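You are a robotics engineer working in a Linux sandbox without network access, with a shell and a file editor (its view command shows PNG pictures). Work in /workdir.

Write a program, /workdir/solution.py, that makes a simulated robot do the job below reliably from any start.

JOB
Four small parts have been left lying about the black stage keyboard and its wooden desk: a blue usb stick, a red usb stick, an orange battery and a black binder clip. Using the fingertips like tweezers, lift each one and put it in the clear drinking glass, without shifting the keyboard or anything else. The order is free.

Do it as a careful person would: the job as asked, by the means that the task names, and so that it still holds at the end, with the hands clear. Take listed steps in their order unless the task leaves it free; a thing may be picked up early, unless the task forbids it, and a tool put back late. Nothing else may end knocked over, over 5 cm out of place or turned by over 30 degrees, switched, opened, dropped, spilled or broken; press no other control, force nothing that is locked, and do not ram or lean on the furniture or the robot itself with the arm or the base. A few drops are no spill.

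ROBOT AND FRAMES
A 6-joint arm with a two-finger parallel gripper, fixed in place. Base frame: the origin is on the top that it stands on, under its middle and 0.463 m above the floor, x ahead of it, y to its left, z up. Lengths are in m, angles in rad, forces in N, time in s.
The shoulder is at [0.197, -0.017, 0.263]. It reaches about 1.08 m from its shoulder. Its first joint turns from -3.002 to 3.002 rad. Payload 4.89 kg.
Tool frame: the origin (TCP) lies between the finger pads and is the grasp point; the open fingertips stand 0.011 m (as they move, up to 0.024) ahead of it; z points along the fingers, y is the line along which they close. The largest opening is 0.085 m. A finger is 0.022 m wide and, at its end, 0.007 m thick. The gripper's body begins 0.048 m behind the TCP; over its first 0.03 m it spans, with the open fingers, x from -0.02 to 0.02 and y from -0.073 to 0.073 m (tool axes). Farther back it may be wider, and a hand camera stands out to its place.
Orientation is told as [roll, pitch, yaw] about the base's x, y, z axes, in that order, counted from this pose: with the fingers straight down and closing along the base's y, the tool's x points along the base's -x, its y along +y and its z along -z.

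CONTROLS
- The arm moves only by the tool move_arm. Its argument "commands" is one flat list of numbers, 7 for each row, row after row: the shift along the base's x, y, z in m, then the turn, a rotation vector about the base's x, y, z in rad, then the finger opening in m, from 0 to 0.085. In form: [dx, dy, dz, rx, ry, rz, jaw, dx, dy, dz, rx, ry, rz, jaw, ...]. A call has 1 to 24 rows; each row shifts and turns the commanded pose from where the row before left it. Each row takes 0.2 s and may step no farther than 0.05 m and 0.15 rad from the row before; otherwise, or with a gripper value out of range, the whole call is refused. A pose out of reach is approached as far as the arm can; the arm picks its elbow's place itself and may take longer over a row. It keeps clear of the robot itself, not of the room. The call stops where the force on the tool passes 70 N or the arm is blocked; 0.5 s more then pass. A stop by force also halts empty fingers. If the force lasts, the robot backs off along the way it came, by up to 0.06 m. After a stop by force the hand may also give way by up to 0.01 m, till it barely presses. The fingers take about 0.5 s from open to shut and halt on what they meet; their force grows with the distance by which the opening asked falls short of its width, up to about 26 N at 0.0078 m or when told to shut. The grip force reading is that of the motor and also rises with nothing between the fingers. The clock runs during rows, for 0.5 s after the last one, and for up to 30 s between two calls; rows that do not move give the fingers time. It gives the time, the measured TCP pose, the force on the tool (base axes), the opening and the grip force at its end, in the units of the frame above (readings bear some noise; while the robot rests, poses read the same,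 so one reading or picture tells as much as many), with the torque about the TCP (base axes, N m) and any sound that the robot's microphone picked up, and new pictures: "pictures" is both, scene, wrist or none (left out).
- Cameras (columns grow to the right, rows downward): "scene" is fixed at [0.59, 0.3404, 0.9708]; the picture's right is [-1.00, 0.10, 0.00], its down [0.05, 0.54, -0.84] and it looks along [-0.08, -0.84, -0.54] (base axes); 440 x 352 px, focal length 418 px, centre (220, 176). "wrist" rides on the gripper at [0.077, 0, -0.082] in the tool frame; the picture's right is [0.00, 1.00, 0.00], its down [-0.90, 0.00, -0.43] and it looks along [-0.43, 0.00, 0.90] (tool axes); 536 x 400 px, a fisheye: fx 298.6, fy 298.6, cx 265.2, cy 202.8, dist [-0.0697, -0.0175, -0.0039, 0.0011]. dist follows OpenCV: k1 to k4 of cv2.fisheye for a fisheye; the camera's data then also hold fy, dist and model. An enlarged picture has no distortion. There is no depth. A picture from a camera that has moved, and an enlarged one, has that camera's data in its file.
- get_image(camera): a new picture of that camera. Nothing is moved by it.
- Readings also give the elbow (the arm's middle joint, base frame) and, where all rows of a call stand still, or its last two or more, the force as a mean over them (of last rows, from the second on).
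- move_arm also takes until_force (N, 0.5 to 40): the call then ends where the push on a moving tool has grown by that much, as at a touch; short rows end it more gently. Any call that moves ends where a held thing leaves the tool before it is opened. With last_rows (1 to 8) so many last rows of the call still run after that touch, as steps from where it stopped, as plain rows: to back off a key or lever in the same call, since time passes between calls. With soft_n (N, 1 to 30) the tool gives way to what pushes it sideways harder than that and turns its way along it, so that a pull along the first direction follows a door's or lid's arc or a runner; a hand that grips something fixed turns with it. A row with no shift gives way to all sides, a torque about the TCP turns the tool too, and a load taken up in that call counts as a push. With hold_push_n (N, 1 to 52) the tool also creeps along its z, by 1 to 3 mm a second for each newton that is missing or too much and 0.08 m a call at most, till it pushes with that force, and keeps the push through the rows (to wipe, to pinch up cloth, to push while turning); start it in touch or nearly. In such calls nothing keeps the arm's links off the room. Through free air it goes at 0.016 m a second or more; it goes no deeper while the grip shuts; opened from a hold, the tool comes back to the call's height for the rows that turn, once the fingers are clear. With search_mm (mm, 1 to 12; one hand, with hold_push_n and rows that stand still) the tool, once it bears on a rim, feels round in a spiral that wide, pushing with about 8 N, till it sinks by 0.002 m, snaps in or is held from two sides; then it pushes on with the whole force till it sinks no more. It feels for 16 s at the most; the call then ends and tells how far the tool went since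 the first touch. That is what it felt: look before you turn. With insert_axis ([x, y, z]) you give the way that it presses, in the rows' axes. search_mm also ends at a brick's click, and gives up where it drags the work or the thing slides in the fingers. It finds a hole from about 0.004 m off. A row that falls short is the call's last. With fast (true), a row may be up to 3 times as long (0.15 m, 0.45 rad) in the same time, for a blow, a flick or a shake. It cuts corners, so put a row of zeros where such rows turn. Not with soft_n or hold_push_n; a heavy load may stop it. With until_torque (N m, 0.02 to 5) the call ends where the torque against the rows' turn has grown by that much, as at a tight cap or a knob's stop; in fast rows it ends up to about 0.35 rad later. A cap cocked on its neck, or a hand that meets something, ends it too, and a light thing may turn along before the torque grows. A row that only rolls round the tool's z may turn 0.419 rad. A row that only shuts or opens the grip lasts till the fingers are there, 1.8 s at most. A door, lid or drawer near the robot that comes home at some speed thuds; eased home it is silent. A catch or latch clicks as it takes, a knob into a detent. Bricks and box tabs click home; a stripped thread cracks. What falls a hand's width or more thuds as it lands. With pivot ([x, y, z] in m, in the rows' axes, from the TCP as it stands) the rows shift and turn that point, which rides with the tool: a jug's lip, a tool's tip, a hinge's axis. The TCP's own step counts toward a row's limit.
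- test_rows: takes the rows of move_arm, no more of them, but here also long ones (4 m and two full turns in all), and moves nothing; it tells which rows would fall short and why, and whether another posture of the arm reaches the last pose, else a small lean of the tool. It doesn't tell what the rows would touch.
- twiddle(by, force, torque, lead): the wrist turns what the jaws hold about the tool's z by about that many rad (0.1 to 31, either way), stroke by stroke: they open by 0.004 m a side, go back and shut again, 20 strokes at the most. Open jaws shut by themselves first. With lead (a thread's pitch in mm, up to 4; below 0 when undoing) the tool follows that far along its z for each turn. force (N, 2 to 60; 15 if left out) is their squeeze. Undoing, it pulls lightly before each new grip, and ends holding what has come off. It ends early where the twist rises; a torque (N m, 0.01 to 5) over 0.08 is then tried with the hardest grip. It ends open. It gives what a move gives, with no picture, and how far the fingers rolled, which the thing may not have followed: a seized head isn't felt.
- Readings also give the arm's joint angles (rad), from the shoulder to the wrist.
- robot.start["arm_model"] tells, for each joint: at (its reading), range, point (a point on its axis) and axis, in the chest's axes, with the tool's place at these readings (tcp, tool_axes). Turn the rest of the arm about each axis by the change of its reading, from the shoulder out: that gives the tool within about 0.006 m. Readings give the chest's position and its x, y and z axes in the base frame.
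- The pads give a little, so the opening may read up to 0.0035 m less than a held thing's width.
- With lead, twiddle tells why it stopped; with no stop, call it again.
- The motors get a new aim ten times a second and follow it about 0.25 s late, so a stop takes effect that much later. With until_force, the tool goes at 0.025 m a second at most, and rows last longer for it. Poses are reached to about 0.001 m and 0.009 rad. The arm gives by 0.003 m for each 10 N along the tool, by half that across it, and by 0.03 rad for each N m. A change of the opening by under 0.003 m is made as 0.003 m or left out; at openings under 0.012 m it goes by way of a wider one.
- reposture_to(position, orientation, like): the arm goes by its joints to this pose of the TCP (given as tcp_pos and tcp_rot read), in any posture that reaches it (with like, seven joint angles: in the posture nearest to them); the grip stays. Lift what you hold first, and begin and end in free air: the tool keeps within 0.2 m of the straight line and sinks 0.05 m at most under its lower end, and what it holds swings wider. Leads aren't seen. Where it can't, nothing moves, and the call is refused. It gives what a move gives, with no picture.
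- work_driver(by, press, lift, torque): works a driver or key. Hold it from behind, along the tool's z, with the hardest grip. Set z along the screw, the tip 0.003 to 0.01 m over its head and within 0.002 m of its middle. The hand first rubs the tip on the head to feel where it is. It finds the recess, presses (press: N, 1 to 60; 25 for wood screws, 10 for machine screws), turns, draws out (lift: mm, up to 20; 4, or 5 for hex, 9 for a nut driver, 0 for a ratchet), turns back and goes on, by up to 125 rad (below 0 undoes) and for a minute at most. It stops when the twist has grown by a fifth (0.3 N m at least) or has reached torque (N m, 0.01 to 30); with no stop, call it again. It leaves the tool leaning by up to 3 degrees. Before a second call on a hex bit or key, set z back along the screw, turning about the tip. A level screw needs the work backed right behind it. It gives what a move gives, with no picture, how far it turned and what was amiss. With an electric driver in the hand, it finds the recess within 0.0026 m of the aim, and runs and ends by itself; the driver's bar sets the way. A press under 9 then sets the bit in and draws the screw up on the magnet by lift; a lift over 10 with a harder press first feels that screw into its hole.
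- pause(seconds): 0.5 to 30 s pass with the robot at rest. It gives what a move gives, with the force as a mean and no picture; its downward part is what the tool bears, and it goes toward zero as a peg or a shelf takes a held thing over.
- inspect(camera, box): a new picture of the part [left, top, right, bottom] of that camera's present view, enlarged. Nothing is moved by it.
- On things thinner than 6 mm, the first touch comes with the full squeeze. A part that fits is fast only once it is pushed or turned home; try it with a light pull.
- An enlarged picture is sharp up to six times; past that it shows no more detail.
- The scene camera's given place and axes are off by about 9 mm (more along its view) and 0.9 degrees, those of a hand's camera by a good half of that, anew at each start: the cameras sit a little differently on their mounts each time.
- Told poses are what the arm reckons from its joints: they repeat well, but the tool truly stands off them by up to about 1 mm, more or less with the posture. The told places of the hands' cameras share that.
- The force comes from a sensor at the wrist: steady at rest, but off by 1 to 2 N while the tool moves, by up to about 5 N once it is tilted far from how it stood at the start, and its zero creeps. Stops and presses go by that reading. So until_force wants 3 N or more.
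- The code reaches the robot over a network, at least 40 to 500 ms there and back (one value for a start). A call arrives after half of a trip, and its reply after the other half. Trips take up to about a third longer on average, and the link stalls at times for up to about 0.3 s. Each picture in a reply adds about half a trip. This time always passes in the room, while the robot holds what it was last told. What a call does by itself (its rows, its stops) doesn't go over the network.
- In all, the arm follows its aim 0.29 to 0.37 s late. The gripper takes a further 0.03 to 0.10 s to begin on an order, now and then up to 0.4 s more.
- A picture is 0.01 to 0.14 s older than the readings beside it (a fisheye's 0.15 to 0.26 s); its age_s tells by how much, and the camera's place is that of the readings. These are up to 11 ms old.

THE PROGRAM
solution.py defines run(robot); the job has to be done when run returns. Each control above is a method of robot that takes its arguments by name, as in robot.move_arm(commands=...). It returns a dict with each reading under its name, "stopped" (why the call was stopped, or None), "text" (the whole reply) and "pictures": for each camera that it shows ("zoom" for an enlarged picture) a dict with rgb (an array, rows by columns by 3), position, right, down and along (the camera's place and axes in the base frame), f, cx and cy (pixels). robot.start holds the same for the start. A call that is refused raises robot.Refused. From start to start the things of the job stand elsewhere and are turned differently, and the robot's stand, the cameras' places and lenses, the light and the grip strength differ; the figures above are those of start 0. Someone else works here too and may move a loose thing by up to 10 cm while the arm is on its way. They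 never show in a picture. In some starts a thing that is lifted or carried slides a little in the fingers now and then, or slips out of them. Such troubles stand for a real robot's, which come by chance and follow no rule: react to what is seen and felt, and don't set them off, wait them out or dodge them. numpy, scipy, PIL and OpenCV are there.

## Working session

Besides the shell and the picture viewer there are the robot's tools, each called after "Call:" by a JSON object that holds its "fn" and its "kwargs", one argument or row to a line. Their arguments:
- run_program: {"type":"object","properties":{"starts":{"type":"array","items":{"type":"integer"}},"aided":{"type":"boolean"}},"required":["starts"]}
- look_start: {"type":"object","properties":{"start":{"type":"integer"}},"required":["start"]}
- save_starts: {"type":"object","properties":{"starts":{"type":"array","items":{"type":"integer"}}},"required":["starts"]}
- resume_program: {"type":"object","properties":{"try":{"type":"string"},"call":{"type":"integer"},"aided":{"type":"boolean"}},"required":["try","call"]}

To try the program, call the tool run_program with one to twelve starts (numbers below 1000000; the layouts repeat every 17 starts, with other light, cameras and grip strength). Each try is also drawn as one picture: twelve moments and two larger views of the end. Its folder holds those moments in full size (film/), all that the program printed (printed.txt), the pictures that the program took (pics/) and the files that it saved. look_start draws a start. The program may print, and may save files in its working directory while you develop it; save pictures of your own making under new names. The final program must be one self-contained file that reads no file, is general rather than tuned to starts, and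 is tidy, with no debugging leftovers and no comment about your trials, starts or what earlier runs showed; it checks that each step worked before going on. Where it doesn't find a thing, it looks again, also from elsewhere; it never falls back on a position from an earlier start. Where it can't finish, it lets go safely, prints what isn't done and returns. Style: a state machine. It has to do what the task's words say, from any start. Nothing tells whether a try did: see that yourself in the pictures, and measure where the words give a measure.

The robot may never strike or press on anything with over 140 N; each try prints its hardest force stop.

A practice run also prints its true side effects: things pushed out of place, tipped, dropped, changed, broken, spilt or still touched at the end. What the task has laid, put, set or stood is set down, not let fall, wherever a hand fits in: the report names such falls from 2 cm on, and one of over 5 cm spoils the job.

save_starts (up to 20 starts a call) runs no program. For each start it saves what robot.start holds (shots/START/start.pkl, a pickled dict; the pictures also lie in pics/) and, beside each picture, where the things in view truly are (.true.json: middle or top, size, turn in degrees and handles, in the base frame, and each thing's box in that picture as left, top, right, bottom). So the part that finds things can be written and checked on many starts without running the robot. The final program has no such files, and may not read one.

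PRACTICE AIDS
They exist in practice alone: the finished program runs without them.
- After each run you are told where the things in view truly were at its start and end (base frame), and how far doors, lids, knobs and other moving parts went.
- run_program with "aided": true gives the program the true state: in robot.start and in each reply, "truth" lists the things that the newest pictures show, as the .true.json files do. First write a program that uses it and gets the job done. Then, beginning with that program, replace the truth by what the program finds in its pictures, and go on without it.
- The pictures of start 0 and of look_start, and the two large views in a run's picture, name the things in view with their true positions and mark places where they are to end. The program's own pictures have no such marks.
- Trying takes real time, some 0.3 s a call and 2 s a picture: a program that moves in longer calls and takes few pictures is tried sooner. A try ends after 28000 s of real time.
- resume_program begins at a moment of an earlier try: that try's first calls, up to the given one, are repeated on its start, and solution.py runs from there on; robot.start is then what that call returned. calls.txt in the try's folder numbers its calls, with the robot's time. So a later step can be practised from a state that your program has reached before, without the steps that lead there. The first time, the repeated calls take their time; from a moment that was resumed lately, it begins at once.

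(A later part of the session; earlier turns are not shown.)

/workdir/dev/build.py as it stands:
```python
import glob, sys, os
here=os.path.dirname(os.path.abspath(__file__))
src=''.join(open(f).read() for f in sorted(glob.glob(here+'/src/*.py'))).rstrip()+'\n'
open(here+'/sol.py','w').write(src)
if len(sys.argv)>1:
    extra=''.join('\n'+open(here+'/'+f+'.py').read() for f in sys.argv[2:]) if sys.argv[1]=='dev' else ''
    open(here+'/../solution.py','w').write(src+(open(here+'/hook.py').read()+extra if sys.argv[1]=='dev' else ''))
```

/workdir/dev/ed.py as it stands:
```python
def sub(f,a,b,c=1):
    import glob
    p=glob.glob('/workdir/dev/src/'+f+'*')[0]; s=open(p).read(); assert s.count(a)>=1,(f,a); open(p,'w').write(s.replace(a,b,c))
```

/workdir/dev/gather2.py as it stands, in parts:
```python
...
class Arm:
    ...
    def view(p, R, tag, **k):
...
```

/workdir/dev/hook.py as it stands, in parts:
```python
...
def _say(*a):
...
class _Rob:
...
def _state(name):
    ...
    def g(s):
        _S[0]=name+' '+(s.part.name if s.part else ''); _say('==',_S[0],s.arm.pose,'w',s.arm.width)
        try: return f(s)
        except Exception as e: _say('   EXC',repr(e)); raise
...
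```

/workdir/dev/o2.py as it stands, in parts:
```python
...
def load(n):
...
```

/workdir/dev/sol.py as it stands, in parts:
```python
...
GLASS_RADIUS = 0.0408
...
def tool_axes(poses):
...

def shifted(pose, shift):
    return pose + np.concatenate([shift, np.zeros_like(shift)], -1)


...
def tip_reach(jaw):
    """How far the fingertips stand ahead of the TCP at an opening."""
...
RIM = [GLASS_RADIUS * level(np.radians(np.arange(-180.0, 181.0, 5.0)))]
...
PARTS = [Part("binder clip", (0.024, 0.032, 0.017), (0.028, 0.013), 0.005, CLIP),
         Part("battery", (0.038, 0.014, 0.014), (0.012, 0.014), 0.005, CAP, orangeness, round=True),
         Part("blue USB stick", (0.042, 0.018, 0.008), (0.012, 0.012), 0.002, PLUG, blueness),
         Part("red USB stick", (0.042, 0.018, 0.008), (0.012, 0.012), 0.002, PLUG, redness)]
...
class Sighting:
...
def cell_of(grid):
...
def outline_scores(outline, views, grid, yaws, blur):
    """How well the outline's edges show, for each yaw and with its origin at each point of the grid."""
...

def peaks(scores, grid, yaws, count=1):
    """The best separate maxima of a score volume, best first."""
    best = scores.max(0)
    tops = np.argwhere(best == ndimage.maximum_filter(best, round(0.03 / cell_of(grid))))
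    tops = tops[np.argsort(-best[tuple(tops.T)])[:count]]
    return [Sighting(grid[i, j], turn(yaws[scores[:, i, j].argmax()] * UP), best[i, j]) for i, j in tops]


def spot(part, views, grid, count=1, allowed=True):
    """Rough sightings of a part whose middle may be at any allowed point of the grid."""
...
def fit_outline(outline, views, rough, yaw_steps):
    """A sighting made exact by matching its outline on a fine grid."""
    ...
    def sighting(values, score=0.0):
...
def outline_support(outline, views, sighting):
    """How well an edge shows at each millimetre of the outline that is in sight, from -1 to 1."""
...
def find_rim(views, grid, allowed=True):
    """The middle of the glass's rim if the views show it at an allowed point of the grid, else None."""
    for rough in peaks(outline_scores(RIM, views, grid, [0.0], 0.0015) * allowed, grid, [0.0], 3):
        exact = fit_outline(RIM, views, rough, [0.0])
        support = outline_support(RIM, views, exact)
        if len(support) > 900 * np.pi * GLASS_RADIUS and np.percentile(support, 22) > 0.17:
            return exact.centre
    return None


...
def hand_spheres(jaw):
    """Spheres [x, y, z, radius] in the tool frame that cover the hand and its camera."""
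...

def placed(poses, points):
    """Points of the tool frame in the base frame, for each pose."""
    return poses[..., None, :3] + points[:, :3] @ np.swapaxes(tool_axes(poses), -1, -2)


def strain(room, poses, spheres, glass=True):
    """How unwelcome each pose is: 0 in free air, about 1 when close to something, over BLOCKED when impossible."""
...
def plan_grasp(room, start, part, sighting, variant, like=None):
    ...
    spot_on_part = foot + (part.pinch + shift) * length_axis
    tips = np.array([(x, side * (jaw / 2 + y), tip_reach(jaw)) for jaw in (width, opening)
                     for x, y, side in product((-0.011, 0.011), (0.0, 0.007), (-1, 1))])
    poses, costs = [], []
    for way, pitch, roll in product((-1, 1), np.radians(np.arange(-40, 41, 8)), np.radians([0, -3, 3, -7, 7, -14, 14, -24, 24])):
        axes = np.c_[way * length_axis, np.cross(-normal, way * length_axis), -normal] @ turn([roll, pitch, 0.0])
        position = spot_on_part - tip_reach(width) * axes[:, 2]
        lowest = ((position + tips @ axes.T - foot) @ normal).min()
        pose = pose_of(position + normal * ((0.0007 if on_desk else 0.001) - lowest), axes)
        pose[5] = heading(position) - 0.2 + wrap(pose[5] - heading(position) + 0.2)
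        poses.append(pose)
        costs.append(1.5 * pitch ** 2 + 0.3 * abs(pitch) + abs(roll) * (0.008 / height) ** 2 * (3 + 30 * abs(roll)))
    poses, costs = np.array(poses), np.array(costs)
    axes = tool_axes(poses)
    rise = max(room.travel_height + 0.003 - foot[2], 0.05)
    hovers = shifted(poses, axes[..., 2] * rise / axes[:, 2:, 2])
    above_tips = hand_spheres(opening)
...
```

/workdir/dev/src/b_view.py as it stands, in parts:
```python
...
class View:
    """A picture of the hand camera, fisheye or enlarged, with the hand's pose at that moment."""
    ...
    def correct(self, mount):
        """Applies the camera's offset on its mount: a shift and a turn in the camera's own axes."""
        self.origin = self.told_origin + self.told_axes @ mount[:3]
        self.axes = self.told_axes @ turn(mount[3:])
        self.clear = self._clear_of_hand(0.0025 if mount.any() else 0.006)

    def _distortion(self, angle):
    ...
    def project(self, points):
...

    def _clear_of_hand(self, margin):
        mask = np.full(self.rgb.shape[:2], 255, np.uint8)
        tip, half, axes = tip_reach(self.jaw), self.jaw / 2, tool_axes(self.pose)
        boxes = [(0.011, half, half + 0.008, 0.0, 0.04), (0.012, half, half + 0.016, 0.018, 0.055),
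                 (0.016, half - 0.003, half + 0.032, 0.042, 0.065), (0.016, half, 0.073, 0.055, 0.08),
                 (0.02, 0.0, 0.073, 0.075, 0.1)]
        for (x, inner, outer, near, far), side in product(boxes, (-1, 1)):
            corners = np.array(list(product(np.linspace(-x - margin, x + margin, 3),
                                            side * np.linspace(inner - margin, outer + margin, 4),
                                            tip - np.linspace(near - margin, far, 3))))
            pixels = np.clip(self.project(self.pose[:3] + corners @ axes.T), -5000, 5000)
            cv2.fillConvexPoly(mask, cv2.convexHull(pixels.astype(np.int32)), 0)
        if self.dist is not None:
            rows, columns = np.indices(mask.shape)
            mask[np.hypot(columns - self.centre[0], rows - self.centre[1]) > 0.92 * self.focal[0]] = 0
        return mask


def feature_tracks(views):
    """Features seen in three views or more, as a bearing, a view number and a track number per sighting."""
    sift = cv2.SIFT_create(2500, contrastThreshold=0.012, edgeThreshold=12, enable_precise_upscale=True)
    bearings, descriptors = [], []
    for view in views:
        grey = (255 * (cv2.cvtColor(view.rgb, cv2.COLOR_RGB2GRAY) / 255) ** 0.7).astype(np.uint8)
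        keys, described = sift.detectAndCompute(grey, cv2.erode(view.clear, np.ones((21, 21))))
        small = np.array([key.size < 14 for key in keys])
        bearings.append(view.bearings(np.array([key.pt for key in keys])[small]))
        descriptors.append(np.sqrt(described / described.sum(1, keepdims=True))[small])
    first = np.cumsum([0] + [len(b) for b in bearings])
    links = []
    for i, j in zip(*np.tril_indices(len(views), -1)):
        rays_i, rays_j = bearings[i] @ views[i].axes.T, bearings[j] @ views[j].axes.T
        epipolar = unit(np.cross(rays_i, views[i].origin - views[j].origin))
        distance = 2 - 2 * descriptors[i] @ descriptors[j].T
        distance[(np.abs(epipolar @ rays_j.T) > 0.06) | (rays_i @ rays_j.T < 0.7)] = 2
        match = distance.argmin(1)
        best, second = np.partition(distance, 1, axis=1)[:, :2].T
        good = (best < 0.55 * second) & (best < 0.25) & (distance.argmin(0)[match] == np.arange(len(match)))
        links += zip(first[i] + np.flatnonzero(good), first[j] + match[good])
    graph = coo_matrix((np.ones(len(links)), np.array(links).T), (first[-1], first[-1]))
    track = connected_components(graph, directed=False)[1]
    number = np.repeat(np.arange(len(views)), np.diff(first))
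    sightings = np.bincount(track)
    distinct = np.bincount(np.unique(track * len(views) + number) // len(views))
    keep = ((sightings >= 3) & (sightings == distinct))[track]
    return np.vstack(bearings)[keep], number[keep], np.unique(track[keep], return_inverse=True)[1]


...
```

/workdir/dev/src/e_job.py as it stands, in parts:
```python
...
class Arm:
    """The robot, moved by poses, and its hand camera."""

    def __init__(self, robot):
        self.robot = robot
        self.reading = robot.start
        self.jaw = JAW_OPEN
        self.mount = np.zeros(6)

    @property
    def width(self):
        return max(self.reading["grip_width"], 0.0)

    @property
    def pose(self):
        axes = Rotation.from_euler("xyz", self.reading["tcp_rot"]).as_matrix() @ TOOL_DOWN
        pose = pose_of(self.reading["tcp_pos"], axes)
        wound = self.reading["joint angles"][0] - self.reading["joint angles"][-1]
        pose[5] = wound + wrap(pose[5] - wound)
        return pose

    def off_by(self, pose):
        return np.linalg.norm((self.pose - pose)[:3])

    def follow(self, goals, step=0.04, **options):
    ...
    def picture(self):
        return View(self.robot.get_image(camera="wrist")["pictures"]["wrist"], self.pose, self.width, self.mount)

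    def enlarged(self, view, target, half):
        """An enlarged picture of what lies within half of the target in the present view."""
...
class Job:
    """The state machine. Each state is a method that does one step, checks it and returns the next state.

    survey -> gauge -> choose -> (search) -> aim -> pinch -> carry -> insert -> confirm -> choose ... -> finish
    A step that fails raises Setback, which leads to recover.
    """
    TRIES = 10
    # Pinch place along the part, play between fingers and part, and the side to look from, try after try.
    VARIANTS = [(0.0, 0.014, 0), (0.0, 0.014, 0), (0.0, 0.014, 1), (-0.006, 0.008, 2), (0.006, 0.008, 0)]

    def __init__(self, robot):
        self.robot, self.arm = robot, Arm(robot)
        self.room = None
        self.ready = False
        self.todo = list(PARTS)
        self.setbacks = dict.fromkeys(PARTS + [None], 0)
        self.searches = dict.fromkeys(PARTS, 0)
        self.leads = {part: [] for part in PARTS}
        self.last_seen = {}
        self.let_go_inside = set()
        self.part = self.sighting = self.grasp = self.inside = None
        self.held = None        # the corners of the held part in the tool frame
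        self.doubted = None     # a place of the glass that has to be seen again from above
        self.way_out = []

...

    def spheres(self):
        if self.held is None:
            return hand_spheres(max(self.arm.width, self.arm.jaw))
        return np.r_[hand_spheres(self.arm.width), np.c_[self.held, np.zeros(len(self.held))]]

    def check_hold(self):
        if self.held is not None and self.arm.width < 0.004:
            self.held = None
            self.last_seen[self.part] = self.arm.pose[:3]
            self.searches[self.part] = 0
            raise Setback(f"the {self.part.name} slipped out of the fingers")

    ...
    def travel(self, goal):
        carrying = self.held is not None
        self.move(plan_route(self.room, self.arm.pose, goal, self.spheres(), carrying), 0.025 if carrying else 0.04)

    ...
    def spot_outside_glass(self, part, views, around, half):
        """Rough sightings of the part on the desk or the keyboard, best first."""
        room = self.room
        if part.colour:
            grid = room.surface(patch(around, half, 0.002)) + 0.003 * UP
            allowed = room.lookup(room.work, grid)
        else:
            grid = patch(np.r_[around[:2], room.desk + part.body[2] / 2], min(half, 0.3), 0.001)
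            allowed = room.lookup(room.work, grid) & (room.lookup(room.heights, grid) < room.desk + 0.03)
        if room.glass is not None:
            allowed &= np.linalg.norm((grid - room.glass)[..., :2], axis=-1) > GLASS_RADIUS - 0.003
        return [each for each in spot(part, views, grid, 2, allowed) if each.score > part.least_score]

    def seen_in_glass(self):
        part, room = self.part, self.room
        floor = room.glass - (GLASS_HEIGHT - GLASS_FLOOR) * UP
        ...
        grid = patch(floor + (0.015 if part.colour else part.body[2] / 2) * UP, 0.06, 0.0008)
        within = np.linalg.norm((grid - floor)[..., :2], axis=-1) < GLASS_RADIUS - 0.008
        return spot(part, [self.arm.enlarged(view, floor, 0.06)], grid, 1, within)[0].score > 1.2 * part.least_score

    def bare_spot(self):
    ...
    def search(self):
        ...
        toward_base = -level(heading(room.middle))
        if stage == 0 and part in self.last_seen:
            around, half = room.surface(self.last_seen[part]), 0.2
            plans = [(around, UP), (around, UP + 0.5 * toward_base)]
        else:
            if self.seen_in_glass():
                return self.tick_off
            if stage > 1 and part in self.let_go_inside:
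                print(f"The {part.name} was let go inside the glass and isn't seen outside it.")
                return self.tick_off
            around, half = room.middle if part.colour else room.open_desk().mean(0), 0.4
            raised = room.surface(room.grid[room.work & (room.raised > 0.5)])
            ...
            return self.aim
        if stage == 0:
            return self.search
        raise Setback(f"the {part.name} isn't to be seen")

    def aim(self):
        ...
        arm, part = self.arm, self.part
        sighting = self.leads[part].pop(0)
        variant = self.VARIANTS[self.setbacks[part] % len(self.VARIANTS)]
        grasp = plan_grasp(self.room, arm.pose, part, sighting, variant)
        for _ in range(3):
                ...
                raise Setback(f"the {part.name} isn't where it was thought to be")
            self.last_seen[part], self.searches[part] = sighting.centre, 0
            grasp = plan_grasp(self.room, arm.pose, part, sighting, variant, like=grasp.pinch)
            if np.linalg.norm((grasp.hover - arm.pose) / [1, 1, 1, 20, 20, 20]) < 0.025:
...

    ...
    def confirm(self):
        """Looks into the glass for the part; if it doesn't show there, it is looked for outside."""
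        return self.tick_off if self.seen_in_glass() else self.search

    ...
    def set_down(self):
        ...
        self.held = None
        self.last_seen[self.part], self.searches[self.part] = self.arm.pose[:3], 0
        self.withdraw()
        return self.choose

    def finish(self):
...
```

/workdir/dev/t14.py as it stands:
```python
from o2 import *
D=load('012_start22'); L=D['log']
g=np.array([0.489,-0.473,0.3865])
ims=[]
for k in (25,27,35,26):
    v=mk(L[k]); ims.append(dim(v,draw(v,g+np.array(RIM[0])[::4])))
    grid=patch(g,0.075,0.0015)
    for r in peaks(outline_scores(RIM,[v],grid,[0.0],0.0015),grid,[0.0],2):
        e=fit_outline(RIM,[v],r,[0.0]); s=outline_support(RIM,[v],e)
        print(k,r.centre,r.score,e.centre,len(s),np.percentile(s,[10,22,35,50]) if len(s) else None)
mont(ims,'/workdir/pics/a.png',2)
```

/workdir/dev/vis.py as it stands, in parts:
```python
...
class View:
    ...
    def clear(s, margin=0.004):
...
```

```bash
cd /workdir/dev && python - <<'EOF'
from ed import sub
import re
sub('b','''        self.clear = self._clear_of_hand(0.0025 if mount.any() else 0.006)
''','''        self.clear = np.full(self.rgb.shape[:2], 255, np.uint8)
        if self.dist is not None:
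            rows, columns = np.indices(self.clear.shape)
            self.clear[np.hypot(columns - self.centre[0], rows - self.centre[1]) > 0.92 * self.focal[0]] = 0
        tip, half = tip_reach(self.jaw), self.jaw / 2
        boxes = [(0.011, half, half + 0.008, 0.0, 0.04), (0.012, half, half + 0.016, 0.018, 0.055),
                 (0.016, half - 0.003, half + 0.032, 0.042, 0.065), (0.016, half, 0.073, 0.055, 0.08),
                 (0.02, 0.0, 0.073, 0.075, 0.1)]
        for (x, inner, outer, near, far), side in product(boxes, (-1, 1)):
            self.hide(list(product((-x, 0.0, x), side * np.linspace(inner, outer, 4), tip - np.linspace(near, far, 3))),
                      0.0025 if mount.any() else 0.006)

    def hide(self, points, margin):
        """Marks what these points of the tool frame cover in the picture as being of no use."""
        points = (np.array(points)[:, None] + list(product((-margin, margin), repeat=3))).reshape(-1, 3)
        pixels = np.clip(self.project(placed(self.pose, points)), -5000, 5000)
        cv2.fillConvexPoly(self.clear, cv2.convexHull(pixels.astype(np.int32)), 0)
''')
s=open('src/b_view.py').read()
i=s.index('    def _clear_of_hand'); j=s.index('\n\ndef feature_tracks')
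open('src/b_view.py','w').write(s[:i].rstrip()+'\n'+s[j:])
blk='''def placed(poses, points):
    """Points of the tool frame in the base frame, for each pose."""
    return poses[..., None, :3] + points[:, :3] @ np.swapaxes(tool_axes(poses), -1, -2)


'''
sub('d',blk,''); sub('a','def shifted(',blk+'def shifted(')
sub('c','def peaks(scores, grid, yaws, count=1):','def peaks(scores, grid, yaws, count=1, apart=0.015):')
sub('c','round(0.03 / cell_of(grid))','round(2 * apart / cell_of(grid))')
sub('c','''    for rough in peaks(outline_scores(RIM, views, grid, [0.0], 0.0015) * allowed, grid, [0.0], 3):
        exact = fit_outline(RIM, views, rough, [0.0])
        support = outline_support(RIM, views, exact)
        if len(support) > 900 * np.pi * GLASS_RADIUS and np.percentile(support, 22) > 0.17:
            return exact.centre
    return None
''','''    best, weak_side = None, 0.17
    for rough in peaks(outline_scores(RIM, views, grid, [0.0], 0.0015) * allowed, grid, [0.0], 5, 0.005):
        exact = fit_outline(RIM, views, rough, [0.0])
        support = outline_support(RIM, views, exact)
        if len(support) > 900 * np.pi * GLASS_RADIUS and np.percentile(support, 22) > weak_side:
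            best, weak_side = exact.centre, np.percentile(support, 22)
    return best
''')
sub('d','(0.0007 if on_desk else 0.001)','(0.0007 if on_desk else 0.0015)')
# held lives in the arm
s=open('src/e_job.py').read()
s=s.replace('''        self.held = None        # the corners of the held part in the tool frame
''','')
s=s.replace('self.held','self.arm.held')
s=s.replace('''        self.mount = np.zeros(6)
''','''        self.mount = np.zeros(6)
        self.held = None        # the corners of the held part in the tool frame
''')
s=s.replace('''        return View(self.robot.get_image(camera="wrist")["pictures"]["wrist"], self.pose, self.width, self.mount)
''','''        view = View(self.robot.get_image(camera="wrist")["pictures"]["wrist"], self.pose, self.width, self.mount)
        if self.held is not None:
            view.hide(self.held, 0.004)
        return view
''')
a=s.index('    def spheres(self):'); b=s.index('    def check_hold')
s=s[:a]+s[b:]
s=s.replace('''    def off_by(self, pose):''','''    @property
    def spheres(self):
        """Spheres in the tool frame that cover the hand and what it holds."""
        if self.held is None:
            return hand_spheres(max(self.width, self.jaw))
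        return np.r_[hand_spheres(self.width), np.c_[self.held, np.zeros(len(self.held))]]

    def off_by(self, pose):''').replace('self.spheres()','self.arm.spheres')
open('src/e_job.py','w').write(s)
sub('e','''            self.last_seen[self.part] = self.arm.pose[:3]
            self.searches[self.part] = 0
            raise''','''            self.last_seen[self.part], self.searches[self.part] = self.arm.pose[:3], 0
            if self.over_glass(self.arm.pose[:3]):
                self.let_go_inside.add(self.part)
            raise''')
sub('e','''    def check_hold(self):''','''    def over_glass(self, points):
        return np.linalg.norm((points - self.room.glass)[..., :2], axis=-1) < GLASS_RADIUS - 0.005

    def check_hold(self):''')
sub('e','''        if room.glass is not None:
            allowed &= np.linalg.norm((grid - room.glass)[..., :2], axis=-1) > GLASS_RADIUS - 0.003
        return [each for each in spot(part, views, grid, 2, allowed) if each.score > part.least_score]

    def seen_in_glass(self):
''','''        leads = []
        for lead in spot(part, views, grid, 3, allowed & ~self.over_glass(grid)):
            failures = sum(np.linalg.norm(lead.centre - dud) < 0.025 for dud in self.duds[part])
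            if lead.score > part.least_score * min(1 + 0.35 * failures, self.CERTAIN):
                leads.append(lead)
        return leads[:2]

    def evidence_in_glass(self):
        """Looks into the glass and tells how clearly the part shows there, in multiples of its least score."""
''')
sub('e','''        within = np.linalg.norm((grid - floor)[..., :2], axis=-1) < GLASS_RADIUS - 0.008
        return spot(part, [self.arm.enlarged(view, floor, 0.06)], grid, 1, within)[0].score > 1.2 * part.least_score
''','''        best = spot(part, [self.arm.enlarged(view, floor, 0.06)], grid, 1, self.over_glass(grid))[0]
        return best.score / part.least_score
''')
sub('e','''    TRIES = 10
''','''    TRIES = 10
    LIKELY, CERTAIN = 1.2, 1.7      # scores, in multiples of a part's least score
''')
sub('e','''        self.last_seen = {}
''','''        self.duds = {part: [] for part in PARTS}
        self.last_seen = {}
''')
sub('e','''        if stage == 0 and part in self.last_seen:
''','''        nearby = stage == 0 and part in self.last_seen
        inside = 0.0 if nearby and part not in self.let_go_inside else self.evidence_in_glass()
        if inside > self.CERTAIN:
            return self.tick_off
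        if nearby:
''')
sub('e','''            if self.seen_in_glass():
                return self.tick_off
            if stage > 1 and part in self.let_go_inside:
                print(f"The {part.name} was let go inside the glass and isn't seen outside it.")
                return self.tick_off
''','')
sub('e','''        if stage == 0:
            return self.search
        raise''','''        if nearby:
            return self.search
        if inside > self.LIKELY or stage > 1 and part in self.let_go_inside:
            return self.tick_off
        raise''')
sub('e','''        sighting = self.leads[part].pop(0)
''','''        sighting = self.leads[part].pop(0)
        self.duds[part].append(sighting.centre)
''')
sub('e','''            self.last_seen[part], self.searches[part] = sighting.centre, 0
''','''            if self.over_glass(sighting.centre):
                return self.tick_off
            self.last_seen[part], self.searches[part], self.duds[part] = sighting.centre, 0, []
''')
sub('e','return self.tick_off if self.seen_in_glass() else self.search','return self.tick_off if self.evidence_in_glass() > self.LIKELY else self.search')
h=open('hook.py').read()
h=h.replace('''        _S[0]=name+''','''        if name in ('pinch','search','insert') and getattr(s,'truth',None): _say('   truth',[(t['name'][:9],t['centre'],t.get('yaw'),t.get('tilt')) for t in s.truth if any(w in t['name'] for w in (s.part.name.split()[-1].lower(),'glass'))])
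        _S[0]=name+''')
open('hook.py','w').write(h)
open('inject.py','w').write('''
# ---- dev: drop parts at random during the carry
_rng=[None]; _dropped={}
_ga=_Rob.__getattr__
def _ga2(s,n):
    f=_ga(s,n)
    if n!='move_arm': return f
    def g(**k):
        j=_J[0]
        if _rng[0] is None: _rng[0]=np.random.default_rng(int(abs(s.start['pictures']['scene']['position'][0])*1e6)+_SEED)
        rows=np.reshape(k['commands'],(-1,7))
        if _S[0].startswith('carry') and j.arm.held is not None and len(rows)>6 and _dropped.get(j.part,0)<_DROPS[j.part.name[:3]]:
            _dropped[j.part]=_dropped.get(j.part,0)+1
            at=_rng[0].integers(1,len(rows)-2); rows=rows[:at+2].copy(); rows[at:,6]=j.arm.width+0.01
            f(commands=rows.ravel().tolist()); rep=f(commands=[0.0]*28); _say('   INJECT drop at',rep['tcp_pos'])
            return dict(rep,stopped='injected')
        return f(**k)
    return g
_Rob.__getattr__=_ga2
_SEED=0; _DROPS=dict(bin=2,bat=1,blu=1,red=1)
''')
EOF
python build.py dev inject; python - <<'EOF'
import json,glob
f=glob.glob('/workdir/shots/*/pics/*wrist.true.json')[0]; d=json.load(open(f)); print(str(d)[:700])
EOF
python t14.py; grep -n "self.arm.held" src/e_job.py | wc -l
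```

```text
{'time_s': 0.0, 'things': [{'name': 'usb stick', 'centre': [0.637, -0.31, 0.419], 'size': [0.018, 0.008, 0.042], 'yaw': 135.0, 'tilt': 97, 'foot_top_z': [0.413, 0.425], 'box': [74, 301, 104, 325]}, {'name': 'drinking glass', 'centre': [0.419, -0.426, 0.345], 'size': [0.086, 0.084, 0.085], 'yaw': -141.0, 'tilt': 0, 'foot_top_z': [0.302, 0.387], 'box': [3, 149, 54, 214]}, {'name': 'usb stick', 'centre': [0.754, -0.229, 0.401], 'size': [0.018, 0.008, 0.042], 'yaw': 131.0, 'tilt': 90, 'foot_top_z': [0.397, 0.405]}, {'name': 'rechargeable battery', 'centre': [0.403, -0.686, 0.309], 'size': [0.05, 0.014, 0.014], 'yaw': 135.0, 'tilt': 0, 'foot_top_z': [0.302, 0.316], 'box': [-17, 166, -12, 185]}, {
25 [ 0.4785 -0.473   0.3865] 0.42134908 [ 0.4781 -0.4714  0.3865] 217 [-0.018   0.0929  0.2795  0.4081]
25 [ 0.4365 -0.4025  0.3865] 0.14732273 [ 0.4393 -0.4001  0.3865] 288 [-0.1005 -0.0377 -0.0104  0.0139]
27 [ 0.477  -0.473   0.3865] 0.42447332 [ 0.477  -0.4714  0.3865] 219 [-0.0069  0.0493  0.2428  0.4126]
27 [ 0.4365 -0.4025  0.3865] 0.14581224 [ 0.4401 -0.3993  0.3865] 288 [-0.084  -0.034  -0.0027  0.0348]
35 [ 0.489  -0.473   0.3865] 0.46645495 [ 0.4894 -0.4734  0.3865] 205 [0.3087 0.4047 0.523  0.6062]
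35 [ 0.438  -0.401   0.3865] 0.14728956 [ 0.4416 -0.3978  0.3865] 288 [-0.1038 -0.0425 -0.0086  0.0342]
26 [ 0.4875 -0.4745  0.3865] 0.76038665 [ 0.4875 -0.4741  0.3865] 288 [0.5346 0.7088 0.7494 0.7886]
26 [ 0.4395 -0.404   0.3865] 0.13984035 [ 0.4351 -0.404   0.3865] 288 [-0.066  -0.0094  0.0269  0.0814]
11
```

Call:
{"fn": "run_program", "kwargs": {
  "starts": [0,2,7,9],
  "aided": true
}}

```text
start 0: the program ran to its end; ended at 765 s after 438 calls; force stops 0; side effects: none; picture: runs/013_start0/film.png
truly, at the start (base frame, m): usb stick middle [0.673, -0.275, 0.419], turned 135.0 degrees; drinking glass middle [0.47, -0.462, 0.345], turned -117.0 degrees; usb stick middle [0.79, -0.194, 0.401], turned 131.0 degrees; rechargeable battery middle [0.438, -0.651, 0.309], turned 135.0 degrees; binder clip middle [0.367, -0.528, 0.31], turned -91.0 degrees
truly, at the end (base frame, m): usb stick middle [0.457, -0.47, 0.314], turned 35.0 degrees; drinking glass middle [0.47, -0.462, 0.345], turned -117.0 degrees; usb stick middle [0.523, -0.419, 0.306], turned -131.0 degrees; rechargeable battery middle [0.476, -0.468, 0.317], turned -56.0 degrees; binder clip middle [0.489, -0.526, 0.31], turned -105.0 degrees; white master button middle [0.592, -0.473, 0.552], slid to -0.0 (shut 0.0, open 0.002); channel seven treble knob middle [0.617, -0.496, 0.559], turned to 135.0 degrees (shut 0.0, open 270.0); channel seven bass knob middle [0.638, -0.477, 0.552], turned to 195.0 degrees (shut 0.0, open 270.0); channel six treble knob middle [0.636, -0.516, 0.559], turned to 165.0 degrees (shut 0.0, open 270.0); controller play button middle [0.665, -0.407, 0.526], slid to -0.0 (shut 0.0, open 0.002); channel seven pan knob middle [0.658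, -0.458, 0.544], turned to 135.0 degrees (shut 0.0, open 270.0); keyboard power switch middle [0.605, -0.293, 0.424], turned to 11.0 degrees (shut -11.0, open 11.0); channel six bass knob middle [0.656, -0.497, 0.552], turned to 225.0 degrees (shut 0.0, open 270.0); channel seven fader middle [0.676, -0.442, 0.536], slid to 0.06 (shut 0.0, open 0.06); controller stop button middle [0.68, -0.393, 0.52], slid to -0.0 (shut 0.0, open 0.002); channel six pan knob middle [0.677, -0.478, 0.544], turned to 135.0 degrees (shut 0.0, open 270.0)
truly, parts that move: white master button slides from 0 (shut) to 2 (open) mm: -0 at the start, -0 to -0 on the way, -0 at the end; channel seven treble knob turns from 0 (shut) to 270 (open) degrees: 135 at the start, 135 to 135 on the way, 135 at the end; channel seven bass knob turns from 0 (shut) to 270 (open) degrees: 195 at the start, 195 to 195 on the way, 195 at the end; channel six treble knob turns from 0 (shut) to 270 (open) degrees: 165 at the start, 165 to 165 on the way, 165 at the end; channel six bass knob turns from 0 (shut) to 270 (open) degrees: 225 at the start, 225 to 225 on the way, 225 at the end; channel seven pan knob turns from 0 (shut) to 270 (open) degrees: 135 at the start, 135 to 135 on the way, 135 at the end; channel five treble knob turns from 0 (shut) to 270 (open) degrees: 195 at the start, 195 to 195 on the way, 195 at the end; controller play button slides from 0 (shut) to 2 (open) mm: -0 at the start, -0 to -0 on the way, -0 at the end
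carry: the binder clip slipped out of the fingers
aim: no room for the hand at the binder clip
aim: no room for the hand at the binder clip
pinch: the fingers didn't close on the binder clip as they should
carry: the battery slipped out of the fingers
carry: the blue USB stick slipped out of the fingers
carry: the red USB stick slipped out of the fingers
pinch: the red USB stick has been moved
pinch: the red USB stick has been moved
pinch: the red USB stick has been moved
aim: no room for the hand at the binder clip
aim: no room for the hand at the binder clip
aim: no room for the hand at the binder clip
aim: the binder clip isn't where it was thought to be
pinch: the red USB stick has been moved
aim: no room for the hand at the red USB stick
pinch: the red USB stick has been moved
pinch: the red USB stick has been moved
search: the binder clip isn't to be seen
aim: the binder clip isn't where it was thought to be
aim: no room for the hand at the red USB stick
aim: no room for the hand at the red USB stick
Not done, not in the glass: binder clip, red USB stick.

start 2: the program ran to its end; ended at 583 s after 364 calls; force stops 0; side effects: none; picture: runs/013_start2/film.png
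truly, at the start (base frame, m): usb stick middle [0.673, -0.275, 0.419], turned 135.0 degrees; drinking glass middle [0.528, -0.385, 0.345], turned 15.0 degrees; usb stick middle [0.79, -0.194, 0.401], turned 131.0 degrees; rechargeable battery middle [0.438, -0.651, 0.309], turned 135.0 degrees; binder clip middle [0.349, -0.469, 0.31], turned 137.0 degrees; white master button middle [0.592, -0.473, 0.552], slid to -0.0 (shut 0.0, open 0.002); channel seven treble knob middle [0.617, -0.496, 0.559], turned to 135.0 degrees (shut 0.0, open 270.0)
truly, at the end (base frame, m): usb stick middle [0.677, -0.422, 0.306], turned -129.0 degrees; drinking glass middle [0.528, -0.386, 0.345], turned 15.0 degrees; usb stick middle [0.53, -0.398, 0.314], turned 119.0 degrees; rechargeable battery middle [0.525, -0.381, 0.317], turned -151.0 degrees; binder clip middle [0.411, -0.497, 0.327], turned 158.0 degrees; white master button middle [0.592, -0.473, 0.552], slid to -0.0 (shut 0.0, open 0.002); keyboard power switch middle [0.605, -0.293, 0.424], turned to 11.0 degrees (shut -11.0, open 11.0); channel seven treble knob middle [0.617, -0.496, 0.559], turned to 135.0 degrees (shut 0.0, open 270.0); controller play button middle [0.665, -0.407, 0.526], slid to -0.0 (shut 0.0, open 0.002); channel seven bass knob middle [0.638, -0.477, 0.552], turned to 195.0 degrees (shut 0.0, open 270.0); controller stop button middle [0.68, -0.393, 0.52], slid to -0.0 (shut 0.0, open 0.002); channel seven pan knob middle [0.658, -0.458, 0.544], turned to 135.0 degrees (shut 0.0, open 270.0); channel seven fader middle [0.676, -0.442, 0.536], slid to 0.06 (shut 0.0, open 0.06); controller record button middle [0.694, -0.379, 0.515], slid to -0.0 (shut 0.0, open 0.002); channel six treble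 knob middle [0.636, -0.516, 0.559], turned to 165.0 degrees (shut 0.0, open 270.0); channel six bass knob middle [0.656, -0.497, 0.552], turned to 225.0 degrees (shut 0.0, open 270.0)
truly, parts that move: white master button slides from 0 (shut) to 2 (open) mm: -0 at the start, -0 to -0 on the way, -0 at the end; channel seven treble knob turns from 0 (shut) to 270 (open) degrees: 135 at the start, 135 to 135 on the way, 135 at the end; channel seven bass knob turns from 0 (shut) to 270 (open) degrees: 195 at the start, 195 to 195 on the way, 195 at the end; channel six treble knob turns from 0 (shut) to 270 (open) degrees: 165 at the start, 165 to 165 on the way, 165 at the end; channel seven pan knob turns from 0 (shut) to 270 (open) degrees: 135 at the start, 135 to 135 on the way, 135 at the end; channel six bass knob turns from 0 (shut) to 270 (open) degrees: 225 at the start, 225 to 225 on the way, 225 at the end; channel seven fader slides from 0 (shut) to 60 (open) mm: 60 at the start, 60 to 60 on the way, 60 at the end; keyboard power switch turns from -11 (shut) to 11 (open) degrees: 11 at the start, 11 to 11 on the way, 11 at the end
carry: the binder clip slipped out of the fingers
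search: the binder clip isn't to be seen
aim: the binder clip isn't where it was thought to be
aim: the binder clip isn't where it was thought to be
carry: the battery slipped out of the fingers
carry: the blue USB stick slipped out of the fingers
search: the blue USB stick isn't to be seen
pinch: the red USB stick has been moved
carry: the red USB stick slipped out of the fingers
search: the binder clip isn't to be seen
aim: the binder clip isn't where it was thought to be
aim: the binder clip isn't where it was thought to be
search: the binder clip isn't to be seen
search: the binder clip isn't to be seen
search: the binder clip isn't to be seen
Not done, not in the glass: binder clip.

start 7: the program ran to its end; ended at 555 s after 257 calls; force stops 0; side effects: glass was pushed out of place; picture: runs/013_start7/film.png
truly, at the start (base frame, m): usb stick middle [0.673, -0.346, 0.419], turned 135.0 degrees; drinking glass middle [0.454, -0.468, 0.345], turned -98.0 degrees; usb stick middle [0.79, -0.264, 0.401], turned 131.0 degrees; rechargeable battery middle [0.438, -0.721, 0.309], turned 135.0 degrees; binder clip middle [0.329, -0.582, 0.31], turned 55.0 degrees
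truly, at the end (base frame, m): usb stick middle [0.402, -0.55, 0.336], turned 1.0 degrees; drinking glass middle [0.397, -0.548, 0.345], turned -100.0 degrees; usb stick middle [0.415, -0.543, 0.319], turned -164.0 degrees; rechargeable battery middle [0.393, -0.549, 0.317], turned -71.0 degrees; binder clip middle [0.376, -0.551, 0.326], turned -107.0 degrees; channel seven treble knob middle [0.617, -0.566, 0.559], turned to 135.0 degrees (shut 0.0, open 270.0); channel seven bass knob middle [0.638, -0.547, 0.552], turned to 195.0 degrees (shut 0.0, open 270.0); keyboard power switch middle [0.605, -0.363, 0.424], turned to 11.0 degrees (shut -11.0, open 11.0); channel six treble knob middle [0.636, -0.587, 0.559], turned to 165.0 degrees (shut 0.0, open 270.0); controller play button middle [0.665, -0.477, 0.526], slid to -0.0 (shut 0.0, open 0.002); channel seven pan knob middle [0.658, -0.528, 0.544], turned to 135.0 degrees (shut 0.0, open 270.0); channel six bass knob middle [0.656, -0.568, 0.552], turned to 225.0 degrees (shut 0.0, open 270.0); controller stop button middle [0.68, -0.463, 0.52], slid to -0.0 (shut 0.0, open 0.002); channel five treble knob middle [0.654, -0.607, 0.559], turned to 195.0 degrees (shut 0.0, open 270.0); channel six pan knob middle [0.677, -0.549, 0.544], turned to 135.0 degrees (shut 0.0, open 270.0); controller record button middle [0.694, -0.45, 0.515], slid to -0.0 (shut 0.0, open 0.002)
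truly, parts that move: channel seven treble knob turns from 0 (shut) to 270 (open) degrees: 135 at the start, 135 to 135 on the way, 135 at the end; channel seven bass knob turns from 0 (shut) to 270 (open) degrees: 195 at the start, 195 to 195 on the way, 195 at the end; channel six treble knob turns from 0 (shut) to 270 (open) degrees: 165 at the start, 165 to 165 on the way, 165 at the end; channel seven pan knob turns from 0 (shut) to 270 (open) degrees: 135 at the start, 135 to 135 on the way, 135 at the end; channel six bass knob turns from 0 (shut) to 270 (open) degrees: 225 at the start, 225 to 225 on the way, 225 at the end; keyboard power switch turns from -11 (shut) to 11 (open) degrees: 11 at the start, 11 to 11 on the way, 11 at the end; channel five treble knob turns from 0 (shut) to 270 (open) degrees: 195 at the start, 195 to 195 on the way, 195 at the end; channel six pan knob turns from 0 (shut) to 270 (open) degrees: 135 at the start, 135 to 135 on the way, 135 at the end
carry: the binder clip slipped out of the fingers
search: the binder clip isn't to be seen
carry: the battery slipped out of the fingers
carry: the blue USB stick slipped out of the fingers
pinch: the blue USB stick has been moved
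pinch: the blue USB stick has been moved
pinch: the blue USB stick has been moved
carry: the red USB stick slipped out of the fingers
pinch: the blue USB stick has been moved
All four parts are in the glass.

start 9: the program ran to its end; ended at 694 s after 402 calls; force stops 0; side effects: none; picture: runs/013_start9/film.png
truly, at the start (base frame, m): usb stick middle [0.673, -0.275, 0.419], turned 135.0 degrees; drinking glass middle [0.402, -0.503, 0.345], turned 166.0 degrees; usb stick middle [0.79, -0.194, 0.401], turned 131.0 degrees; rechargeable battery middle [0.438, -0.651, 0.309], turned 135.0 degrees; binder clip middle [0.28, -0.532, 0.31], turned 134.0 degrees; keyboard power switch middle [0.605, -0.293, 0.424], turned to 11.0 degrees (shut -11.0, open 11.0); controller play button middle [0.665, -0.407, 0.526], slid to -0.0 (shut 0.0, open 0.002); controller stop button middle [0.68, -0.393, 0.52], slid to -0.0 (shut 0.0, open 0.002); channel seven bass knob middle [0.638, -0.477, 0.552], turned to 195.0 degrees (shut 0.0, open 270.0); controller record button middle [0.694, -0.379, 0.515], slid to -0.0 (shut 0.0, open 0.002); channel six treble knob middle [0.636, -0.516, 0.559], turned to 165.0 degrees (shut 0.0, open 270.0)
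truly, at the end (base frame, m): usb stick middle [0.407, -0.497, 0.334], turned 135.0 degrees; drinking glass middle [0.402, -0.503, 0.345], turned 166.0 degrees; usb stick middle [0.638, -0.527, 0.306], turned -134.0 degrees; channel seven bass knob middle [0.638, -0.477, 0.552], turned to 195.0 degrees (shut 0.0, open 270.0); channel six treble knob middle [0.636, -0.516, 0.559], turned to 165.0 degrees (shut 0.0, open 270.0); channel six bass knob middle [0.656, -0.497, 0.552], turned to 225.0 degrees (shut 0.0, open 270.0); controller play button middle [0.665, -0.407, 0.526], slid to -0.0 (shut 0.0, open 0.002); channel five treble knob middle [0.654, -0.536, 0.559], turned to 195.0 degrees (shut 0.0, open 270.0); keyboard power switch middle [0.605, -0.293, 0.424], turned to 11.0 degrees (shut -11.0, open 11.0); controller stop button middle [0.68, -0.393, 0.52], slid to -0.0 (shut 0.0, open 0.002); channel five bass knob middle [0.675, -0.517, 0.552], turned to 135.0 degrees (shut 0.0, open 270.0); channel four treble knob middle [0.673, -0.556, 0.559], turned to 225.0 degrees (shut 0.0, open 270.0); controller record button middle [0.694, -0.379, 0.515], slid to -0.0 (shut 0.0, open 0.002); channel four bass knob middle [0.694, -0.537, 0.552], turned to 165.0 degrees (shut 0.0, open 270.0); channel three treble knob middle [0.692, -0.576, 0.559], turned to 135.0 degrees (shut 0.0, open 270.0); fader controller stand middle [0.664, -0.56, 0.421], turned 135.0 degrees
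truly, parts that move: keyboard power switch turns from -11 (shut) to 11 (open) degrees: 11 at the start, 11 to 11 on the way, 11 at the end; controller play button slides from 0 (shut) to 2 (open) mm: -0 at the start, -0 to -0 on the way, -0 at the end; controller stop button slides from 0 (shut) to 2 (open) mm: -0 at the start, -0 to -0 on the way, -0 at the end; channel seven bass knob turns from 0 (shut) to 270 (open) degrees: 195 at the start, 195 to 195 on the way, 195 at the end; controller record button slides from 0 (shut) to 2 (open) mm: -0 at the start, -0 to -0 on the way, -0 at the end; channel six treble knob turns from 0 (shut) to 270 (open) degrees: 165 at the start, 165 to 165 on the way, 165 at the end; channel six bass knob turns from 0 (shut) to 270 (open) degrees: 225 at the start, 225 to 225 on the way, 225 at the end; channel five treble knob turns from 0 (shut) to 270 (open) degrees: 195 at the start, 195 to 195 on the way, 195 at the end
carry: the binder clip slipped out of the fingers
carry: the binder clip slipped out of the fingers
carry: the battery slipped out of the fingers
carry: the blue USB stick slipped out of the fingers
carry: the red USB stick slipped out of the fingers
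pinch: the red USB stick has been moved
pinch: the red USB stick has been moved
pinch: the red USB stick has been moved
pinch: the fingers didn't close on the red USB stick as they should
aim: the red USB stick can't be measured
aim: the red USB stick isn't where it was thought to be
aim: no room for the hand at the red USB stick
search: the red USB stick isn't to be seen
aim: the red USB stick isn't where it was thought to be
Not done, not in the glass: red USB stick.
```

```bash
cd /workdir && grep -v "plan_view\|plan_route" runs/013_start7/trace.txt | grep -v "spot \[" | awk '/== gauge/{f=1} f' | grep "INJECT\|truth\|EXC\|!!\|feel False\|== \(carry\|insert\|confirm\|tick\)\|plan_ins\|measure" | cut -c1-215 | sed 's/drinking/gl/; s/usb stick/us/g' | head -70
```

```text
[100.0 c39 r127]    !! stopped in row 10: the force on the tool changed by as much as was asked; the commanded pose now lies on the row's line, as far along as the tool got
[103.0 c40 r129]    !! stopped in row 4: the force on the tool changed by as much as was asked; the commanded pose now lies on the row's line, as far along as the tool got
[104.7 c40 r129]    feel False err mm [ 0.1 -0.1  7.6  0.4  2.8  0.6] z 0.3258 F [0.2, 0.1, 1.5]
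[114.0 c47 r143]    measure [20, 22] ([ 0.34   -0.5893  0.31  ] [  0.    0.  145.1] 0.77) 1.0s
[118.7 c48 r145]    truth [('gl ', [0.454, -0.468, 0.345], -98.0, 0), ('binder cl', [0.329, -0.582, 0.31], 55.0, 0)]
[136.3 c55 r165] == carry binder clip [ 0.3358 -0.5866  0.4281  0.0076  0.0057 -0.606 ] w 0.032
[136.3 c55 r165]    plan_insertion  [ 0.4573 -0.4707  0.4301  0.      0.     -0.606 ] [ 0.4573 -0.4707  0.3709  0.      0.     -0.606 ] 0.2s
[136.3 c57 r172]    INJECT drop at [0.4579, -0.4705, 0.4299]
[142.7 c57 r172]    EXC Setback('the binder clip slipped out of the fingers')
[142.7 c57 r172]    truth [('gl ', [0.397, -0.548, 0.345], -100.0, 0), ('binder cl', [0.384, -0.552, 0.326], -23.0, 90)]
[163.6 c70 r200]    truth [('gl ', [0.397, -0.548, 0.345], -100.0, 0), ('binder cl', [0.384, -0.552, 0.326], -23.0, 90)]
[189.6 c85 r233]    EXC Setback("the binder clip isn't to be seen")
[189.6 c85 r233]    truth [('gl ', [0.397, -0.548, 0.345], -100.0, 0), ('binder cl', [0.384, -0.552, 0.326], -23.0, 90)]
[223.7 c101 r271] == tick_off binder clip [ 0.4795 -0.3311  0.4842 -0.7515  0.0004 -2.3009] w 0.0848
[238.4 c107 r286]    measure [54, 56] ([ 0.4409 -0.7255  0.3085] [  0.   -0.  135.1] 0.91) 0.3s
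[242.7 c108 r288]    truth [('gl ', [0.397, -0.548, 0.345], -100.0, 0), ('rechargea', [0.438, -0.721, 0.309], 135.0, 0)]
[260.1 c115 r303] == carry battery [ 0.4237 -0.709   0.4302 -0.0974 -0.0978 -3.9252] w 0.014
[260.1 c115 r304]    plan_insertion  [ 0.3967 -0.5475  0.4364  0.      0.     -3.9252] [ 0.3967 -0.5475  0.3719  0.      0.     -3.9252] 0.2s
[260.1 c117 r310]    INJECT drop at [0.3971, -0.5482, 0.4362]
[266.4 c117 r310]    EXC Setback('the battery slipped out of the fingers')
[266.4 c117 r310]    truth [('gl ', [0.397, -0.548, 0.345], -100.0, 0), ('rechargea', [0.392, -0.549, 0.317], -68.0, 150)]
[268.7 c120 r315] == tick_off battery [ 0.3407 -0.4933  0.4353 -0.1713 -0.1738 -3.8998] w 0.0848
[279.4 c126 r328]    measure [62, 64] ([ 0.6729 -0.3461  0.4195] [   0.1   -7.2 -134.9] 1.00) 0.4s
[283.8 c127 r330]    truth [('us', [0.673, -0.346, 0.419], 135.0, 97), ('gl ', [0.397, -0.548, 0.345], -100.0, 0), ('us', [0.79, -0.264, 0.401], 131.0, 90)]
[298.1 c134 r344] == carry blue USB stick [ 0.6774 -0.3412  0.4917 -0.0854  0.09   -2.3582] w 0.0179
[298.1 c134 r344]    plan_insertion  [ 0.3976 -0.5455  0.4313  0.      0.     -2.3582] [ 0.3976 -0.5455  0.3738  0.      0.     -2.3582] 0.2s
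[298.1 c135 r350]    !! heard: thud
[298.1 c136 r353]    INJECT drop at [0.4597, -0.5129, 0.4398]
[304.5 c136 r353]    EXC Setback('the blue USB stick slipped out of the fingers')
[304.5 c136 r353]    truth [('us', [0.472, -0.502, 0.311], -11.0, 90), ('gl ', [0.397, -0.548, 0.345], -100.0, 0), ('us', [0.79, -0.264, 0.401], 131.0, 90)]
[328.3 c149 r386]    measure [72, 74] ([ 0.4719 -0.5027  0.3103] [104.   -3.1 167.9] 0.87) 0.7s
[332.8 c150 r388]    truth [('us', [0.472, -0.502, 0.311], -11.0, 90), ('gl ', [0.397, -0.548, 0.345], -100.0, 0), ('us', [0.79, -0.264, 0.401], 131.0, 90)]
[337.6 c153 r395]    EXC Setback('the blue USB stick has been moved')
[342.2 c154 r397]    truth [('us', [0.472, -0.502, 0.311], -11.0, 90), ('gl ', [0.397, -0.548, 0.345], -100.0, 0), ('us', [0.79, -0.264, 0.401], 131.0, 90)]
[361.6 c166 r425]    measure [82, 84] ([ 0.4726 -0.5015  0.3096] [ 93.2  -2.6 168.5] 0.78) 0.5s
[366.0 c167 r428]    truth [('us', [0.472, -0.502, 0.311], -11.0, 90), ('gl ', [0.397, -0.548, 0.345], -100.0, 0), ('us', [0.79, -0.264, 0.401], 131.0, 90)]
[370.5 c170 r436]    EXC Setback('the blue USB stick has been moved')
[374.7 c171 r439]    truth [('us', [0.472, -0.502, 0.311], -11.0, 90), ('gl ', [0.397, -0.548, 0.345], -100.0, 0), ('us', [0.79, -0.264, 0.401], 131.0, 90)]
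[394.4 c183 r466]    measure [92, 94] ([ 0.4723 -0.5014  0.3096] [ 93.5  -1.9 168.5] 0.76) 0.5s
[398.6 c184 r468]    truth [('us', [0.472, -0.502, 0.311], -11.0, 90), ('gl ', [0.397, -0.548, 0.345], -100.0, 0), ('us', [0.79, -0.264, 0.401], 131.0, 90)]
[403.2 c187 r475]    EXC Setback('the blue USB stick has been moved')
[417.2 c194 r491]    measure [98, 100] ([ 0.789  -0.2653  0.4011] [  -0.5   -0.5 -138.7] 1.00) 0.4s
[421.6 c195 r494]    truth [('us', [0.472, -0.502, 0.311], -11.0, 90), ('gl ', [0.397, -0.548, 0.345], -100.0, 0), ('us', [0.79, -0.264, 0.401], 131.0, 90)]
[435.7 c202 r511] == carry red USB stick [ 0.7802 -0.2733  0.4738  0.0903 -0.0897 -2.4234] w 0.0179
[435.7 c202 r512]    plan_insertion  [ 0.398  -0.5458  0.4367  0.      0.     -2.4234] [ 0.398  -0.5458  0.3738  0.      0.     -2.4234] 0.2s
[435.7 c204 r521]    INJECT drop at [0.3985, -0.5451, 0.4364]
[444.0 c204 r521]    EXC Setback('the red USB stick slipped out of the fingers')
[444.0 c204 r521]    truth [('us', [0.472, -0.502, 0.311], -11.0, 90), ('gl ', [0.397, -0.548, 0.345], -100.0, 0), ('us', [0.415, -0.543, 0.319], -49.0, 90)]
[446.2 c207 r527] == tick_off red USB stick [ 0.3358 -0.598   0.4355  0.1742 -0.1754 -2.5191] w 0.0853
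[446.2 c207 r527]    truth [('us', [0.472, -0.502, 0.311], -11.0, 90), ('gl ', [0.397, -0.548, 0.345], -100.0, 0), ('us', [0.415, -0.543, 0.319], -49.0, 90)]
[473.6 c221 r560]    measure [110, 112] ([ 0.4724 -0.5024  0.309 ] [ 97.2  -0.2 168.6] 0.81) 1.0s
[478.3 c222 r562]    truth [('us', [0.472, -0.502, 0.311], -11.0, 90), ('gl ', [0.397, -0.548, 0.345], -100.0, 0), ('us', [0.415, -0.543, 0.319], -49.0, 90)]
[483.1 c225 r569]    EXC Setback('the blue USB stick has been moved')
[487.5 c226 r572]    truth [('us', [0.472, -0.502, 0.311], -11.0, 90), ('gl ', [0.397, -0.548, 0.345], -100.0, 0), ('us', [0.415, -0.543, 0.319], -49.0, 90)]
[507.6 c238 r599]    measure [120, 122] ([ 0.4725 -0.5013  0.31  ] [ 92.   -2.6 168.4] 0.77) 0.7s
[512.1 c239 r601]    truth [('us', [0.472, -0.502, 0.311], -11.0, 90), ('gl ', [0.397, -0.548, 0.345], -100.0, 0), ('us', [0.415, -0.543, 0.319], -49.0, 90)]
[528.9 c246 r617] == carry blue USB stick [ 0.4718 -0.4948  0.4301 -0.0476  0.0116 -0.199 ] w 0.0081
[528.9 c246 r617]    plan_insertion  [ 0.3984 -0.5479  0.4334  0.      0.     -0.199 ] [ 0.3984 -0.5479  0.372   0.      0.     -0.199 ] 0.3s
[534.7 c249 r625]    truth [('us', [0.4, -0.548, 0.417], 129.0, 90), ('gl ', [0.397, -0.548, 0.345], -100.0, 0), ('us', [0.415, -0.543, 0.319], -49.0, 90)]
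[534.7 c249 r625] == insert blue USB stick [ 0.3974 -0.5479  0.4334  0.0069 -0.0014 -0.197 ] w 0.0081
[546.2 c253 r637] == confirm blue USB stick [ 0.3974 -0.5473  0.4331 -0.0049  0.001  -0.197 ] w 0.012
[549.6 c256 r644] == tick_off blue USB stick [ 0.4489 -0.6031  0.4347  0.183   0.1718 -0.8015] w 0.012
```

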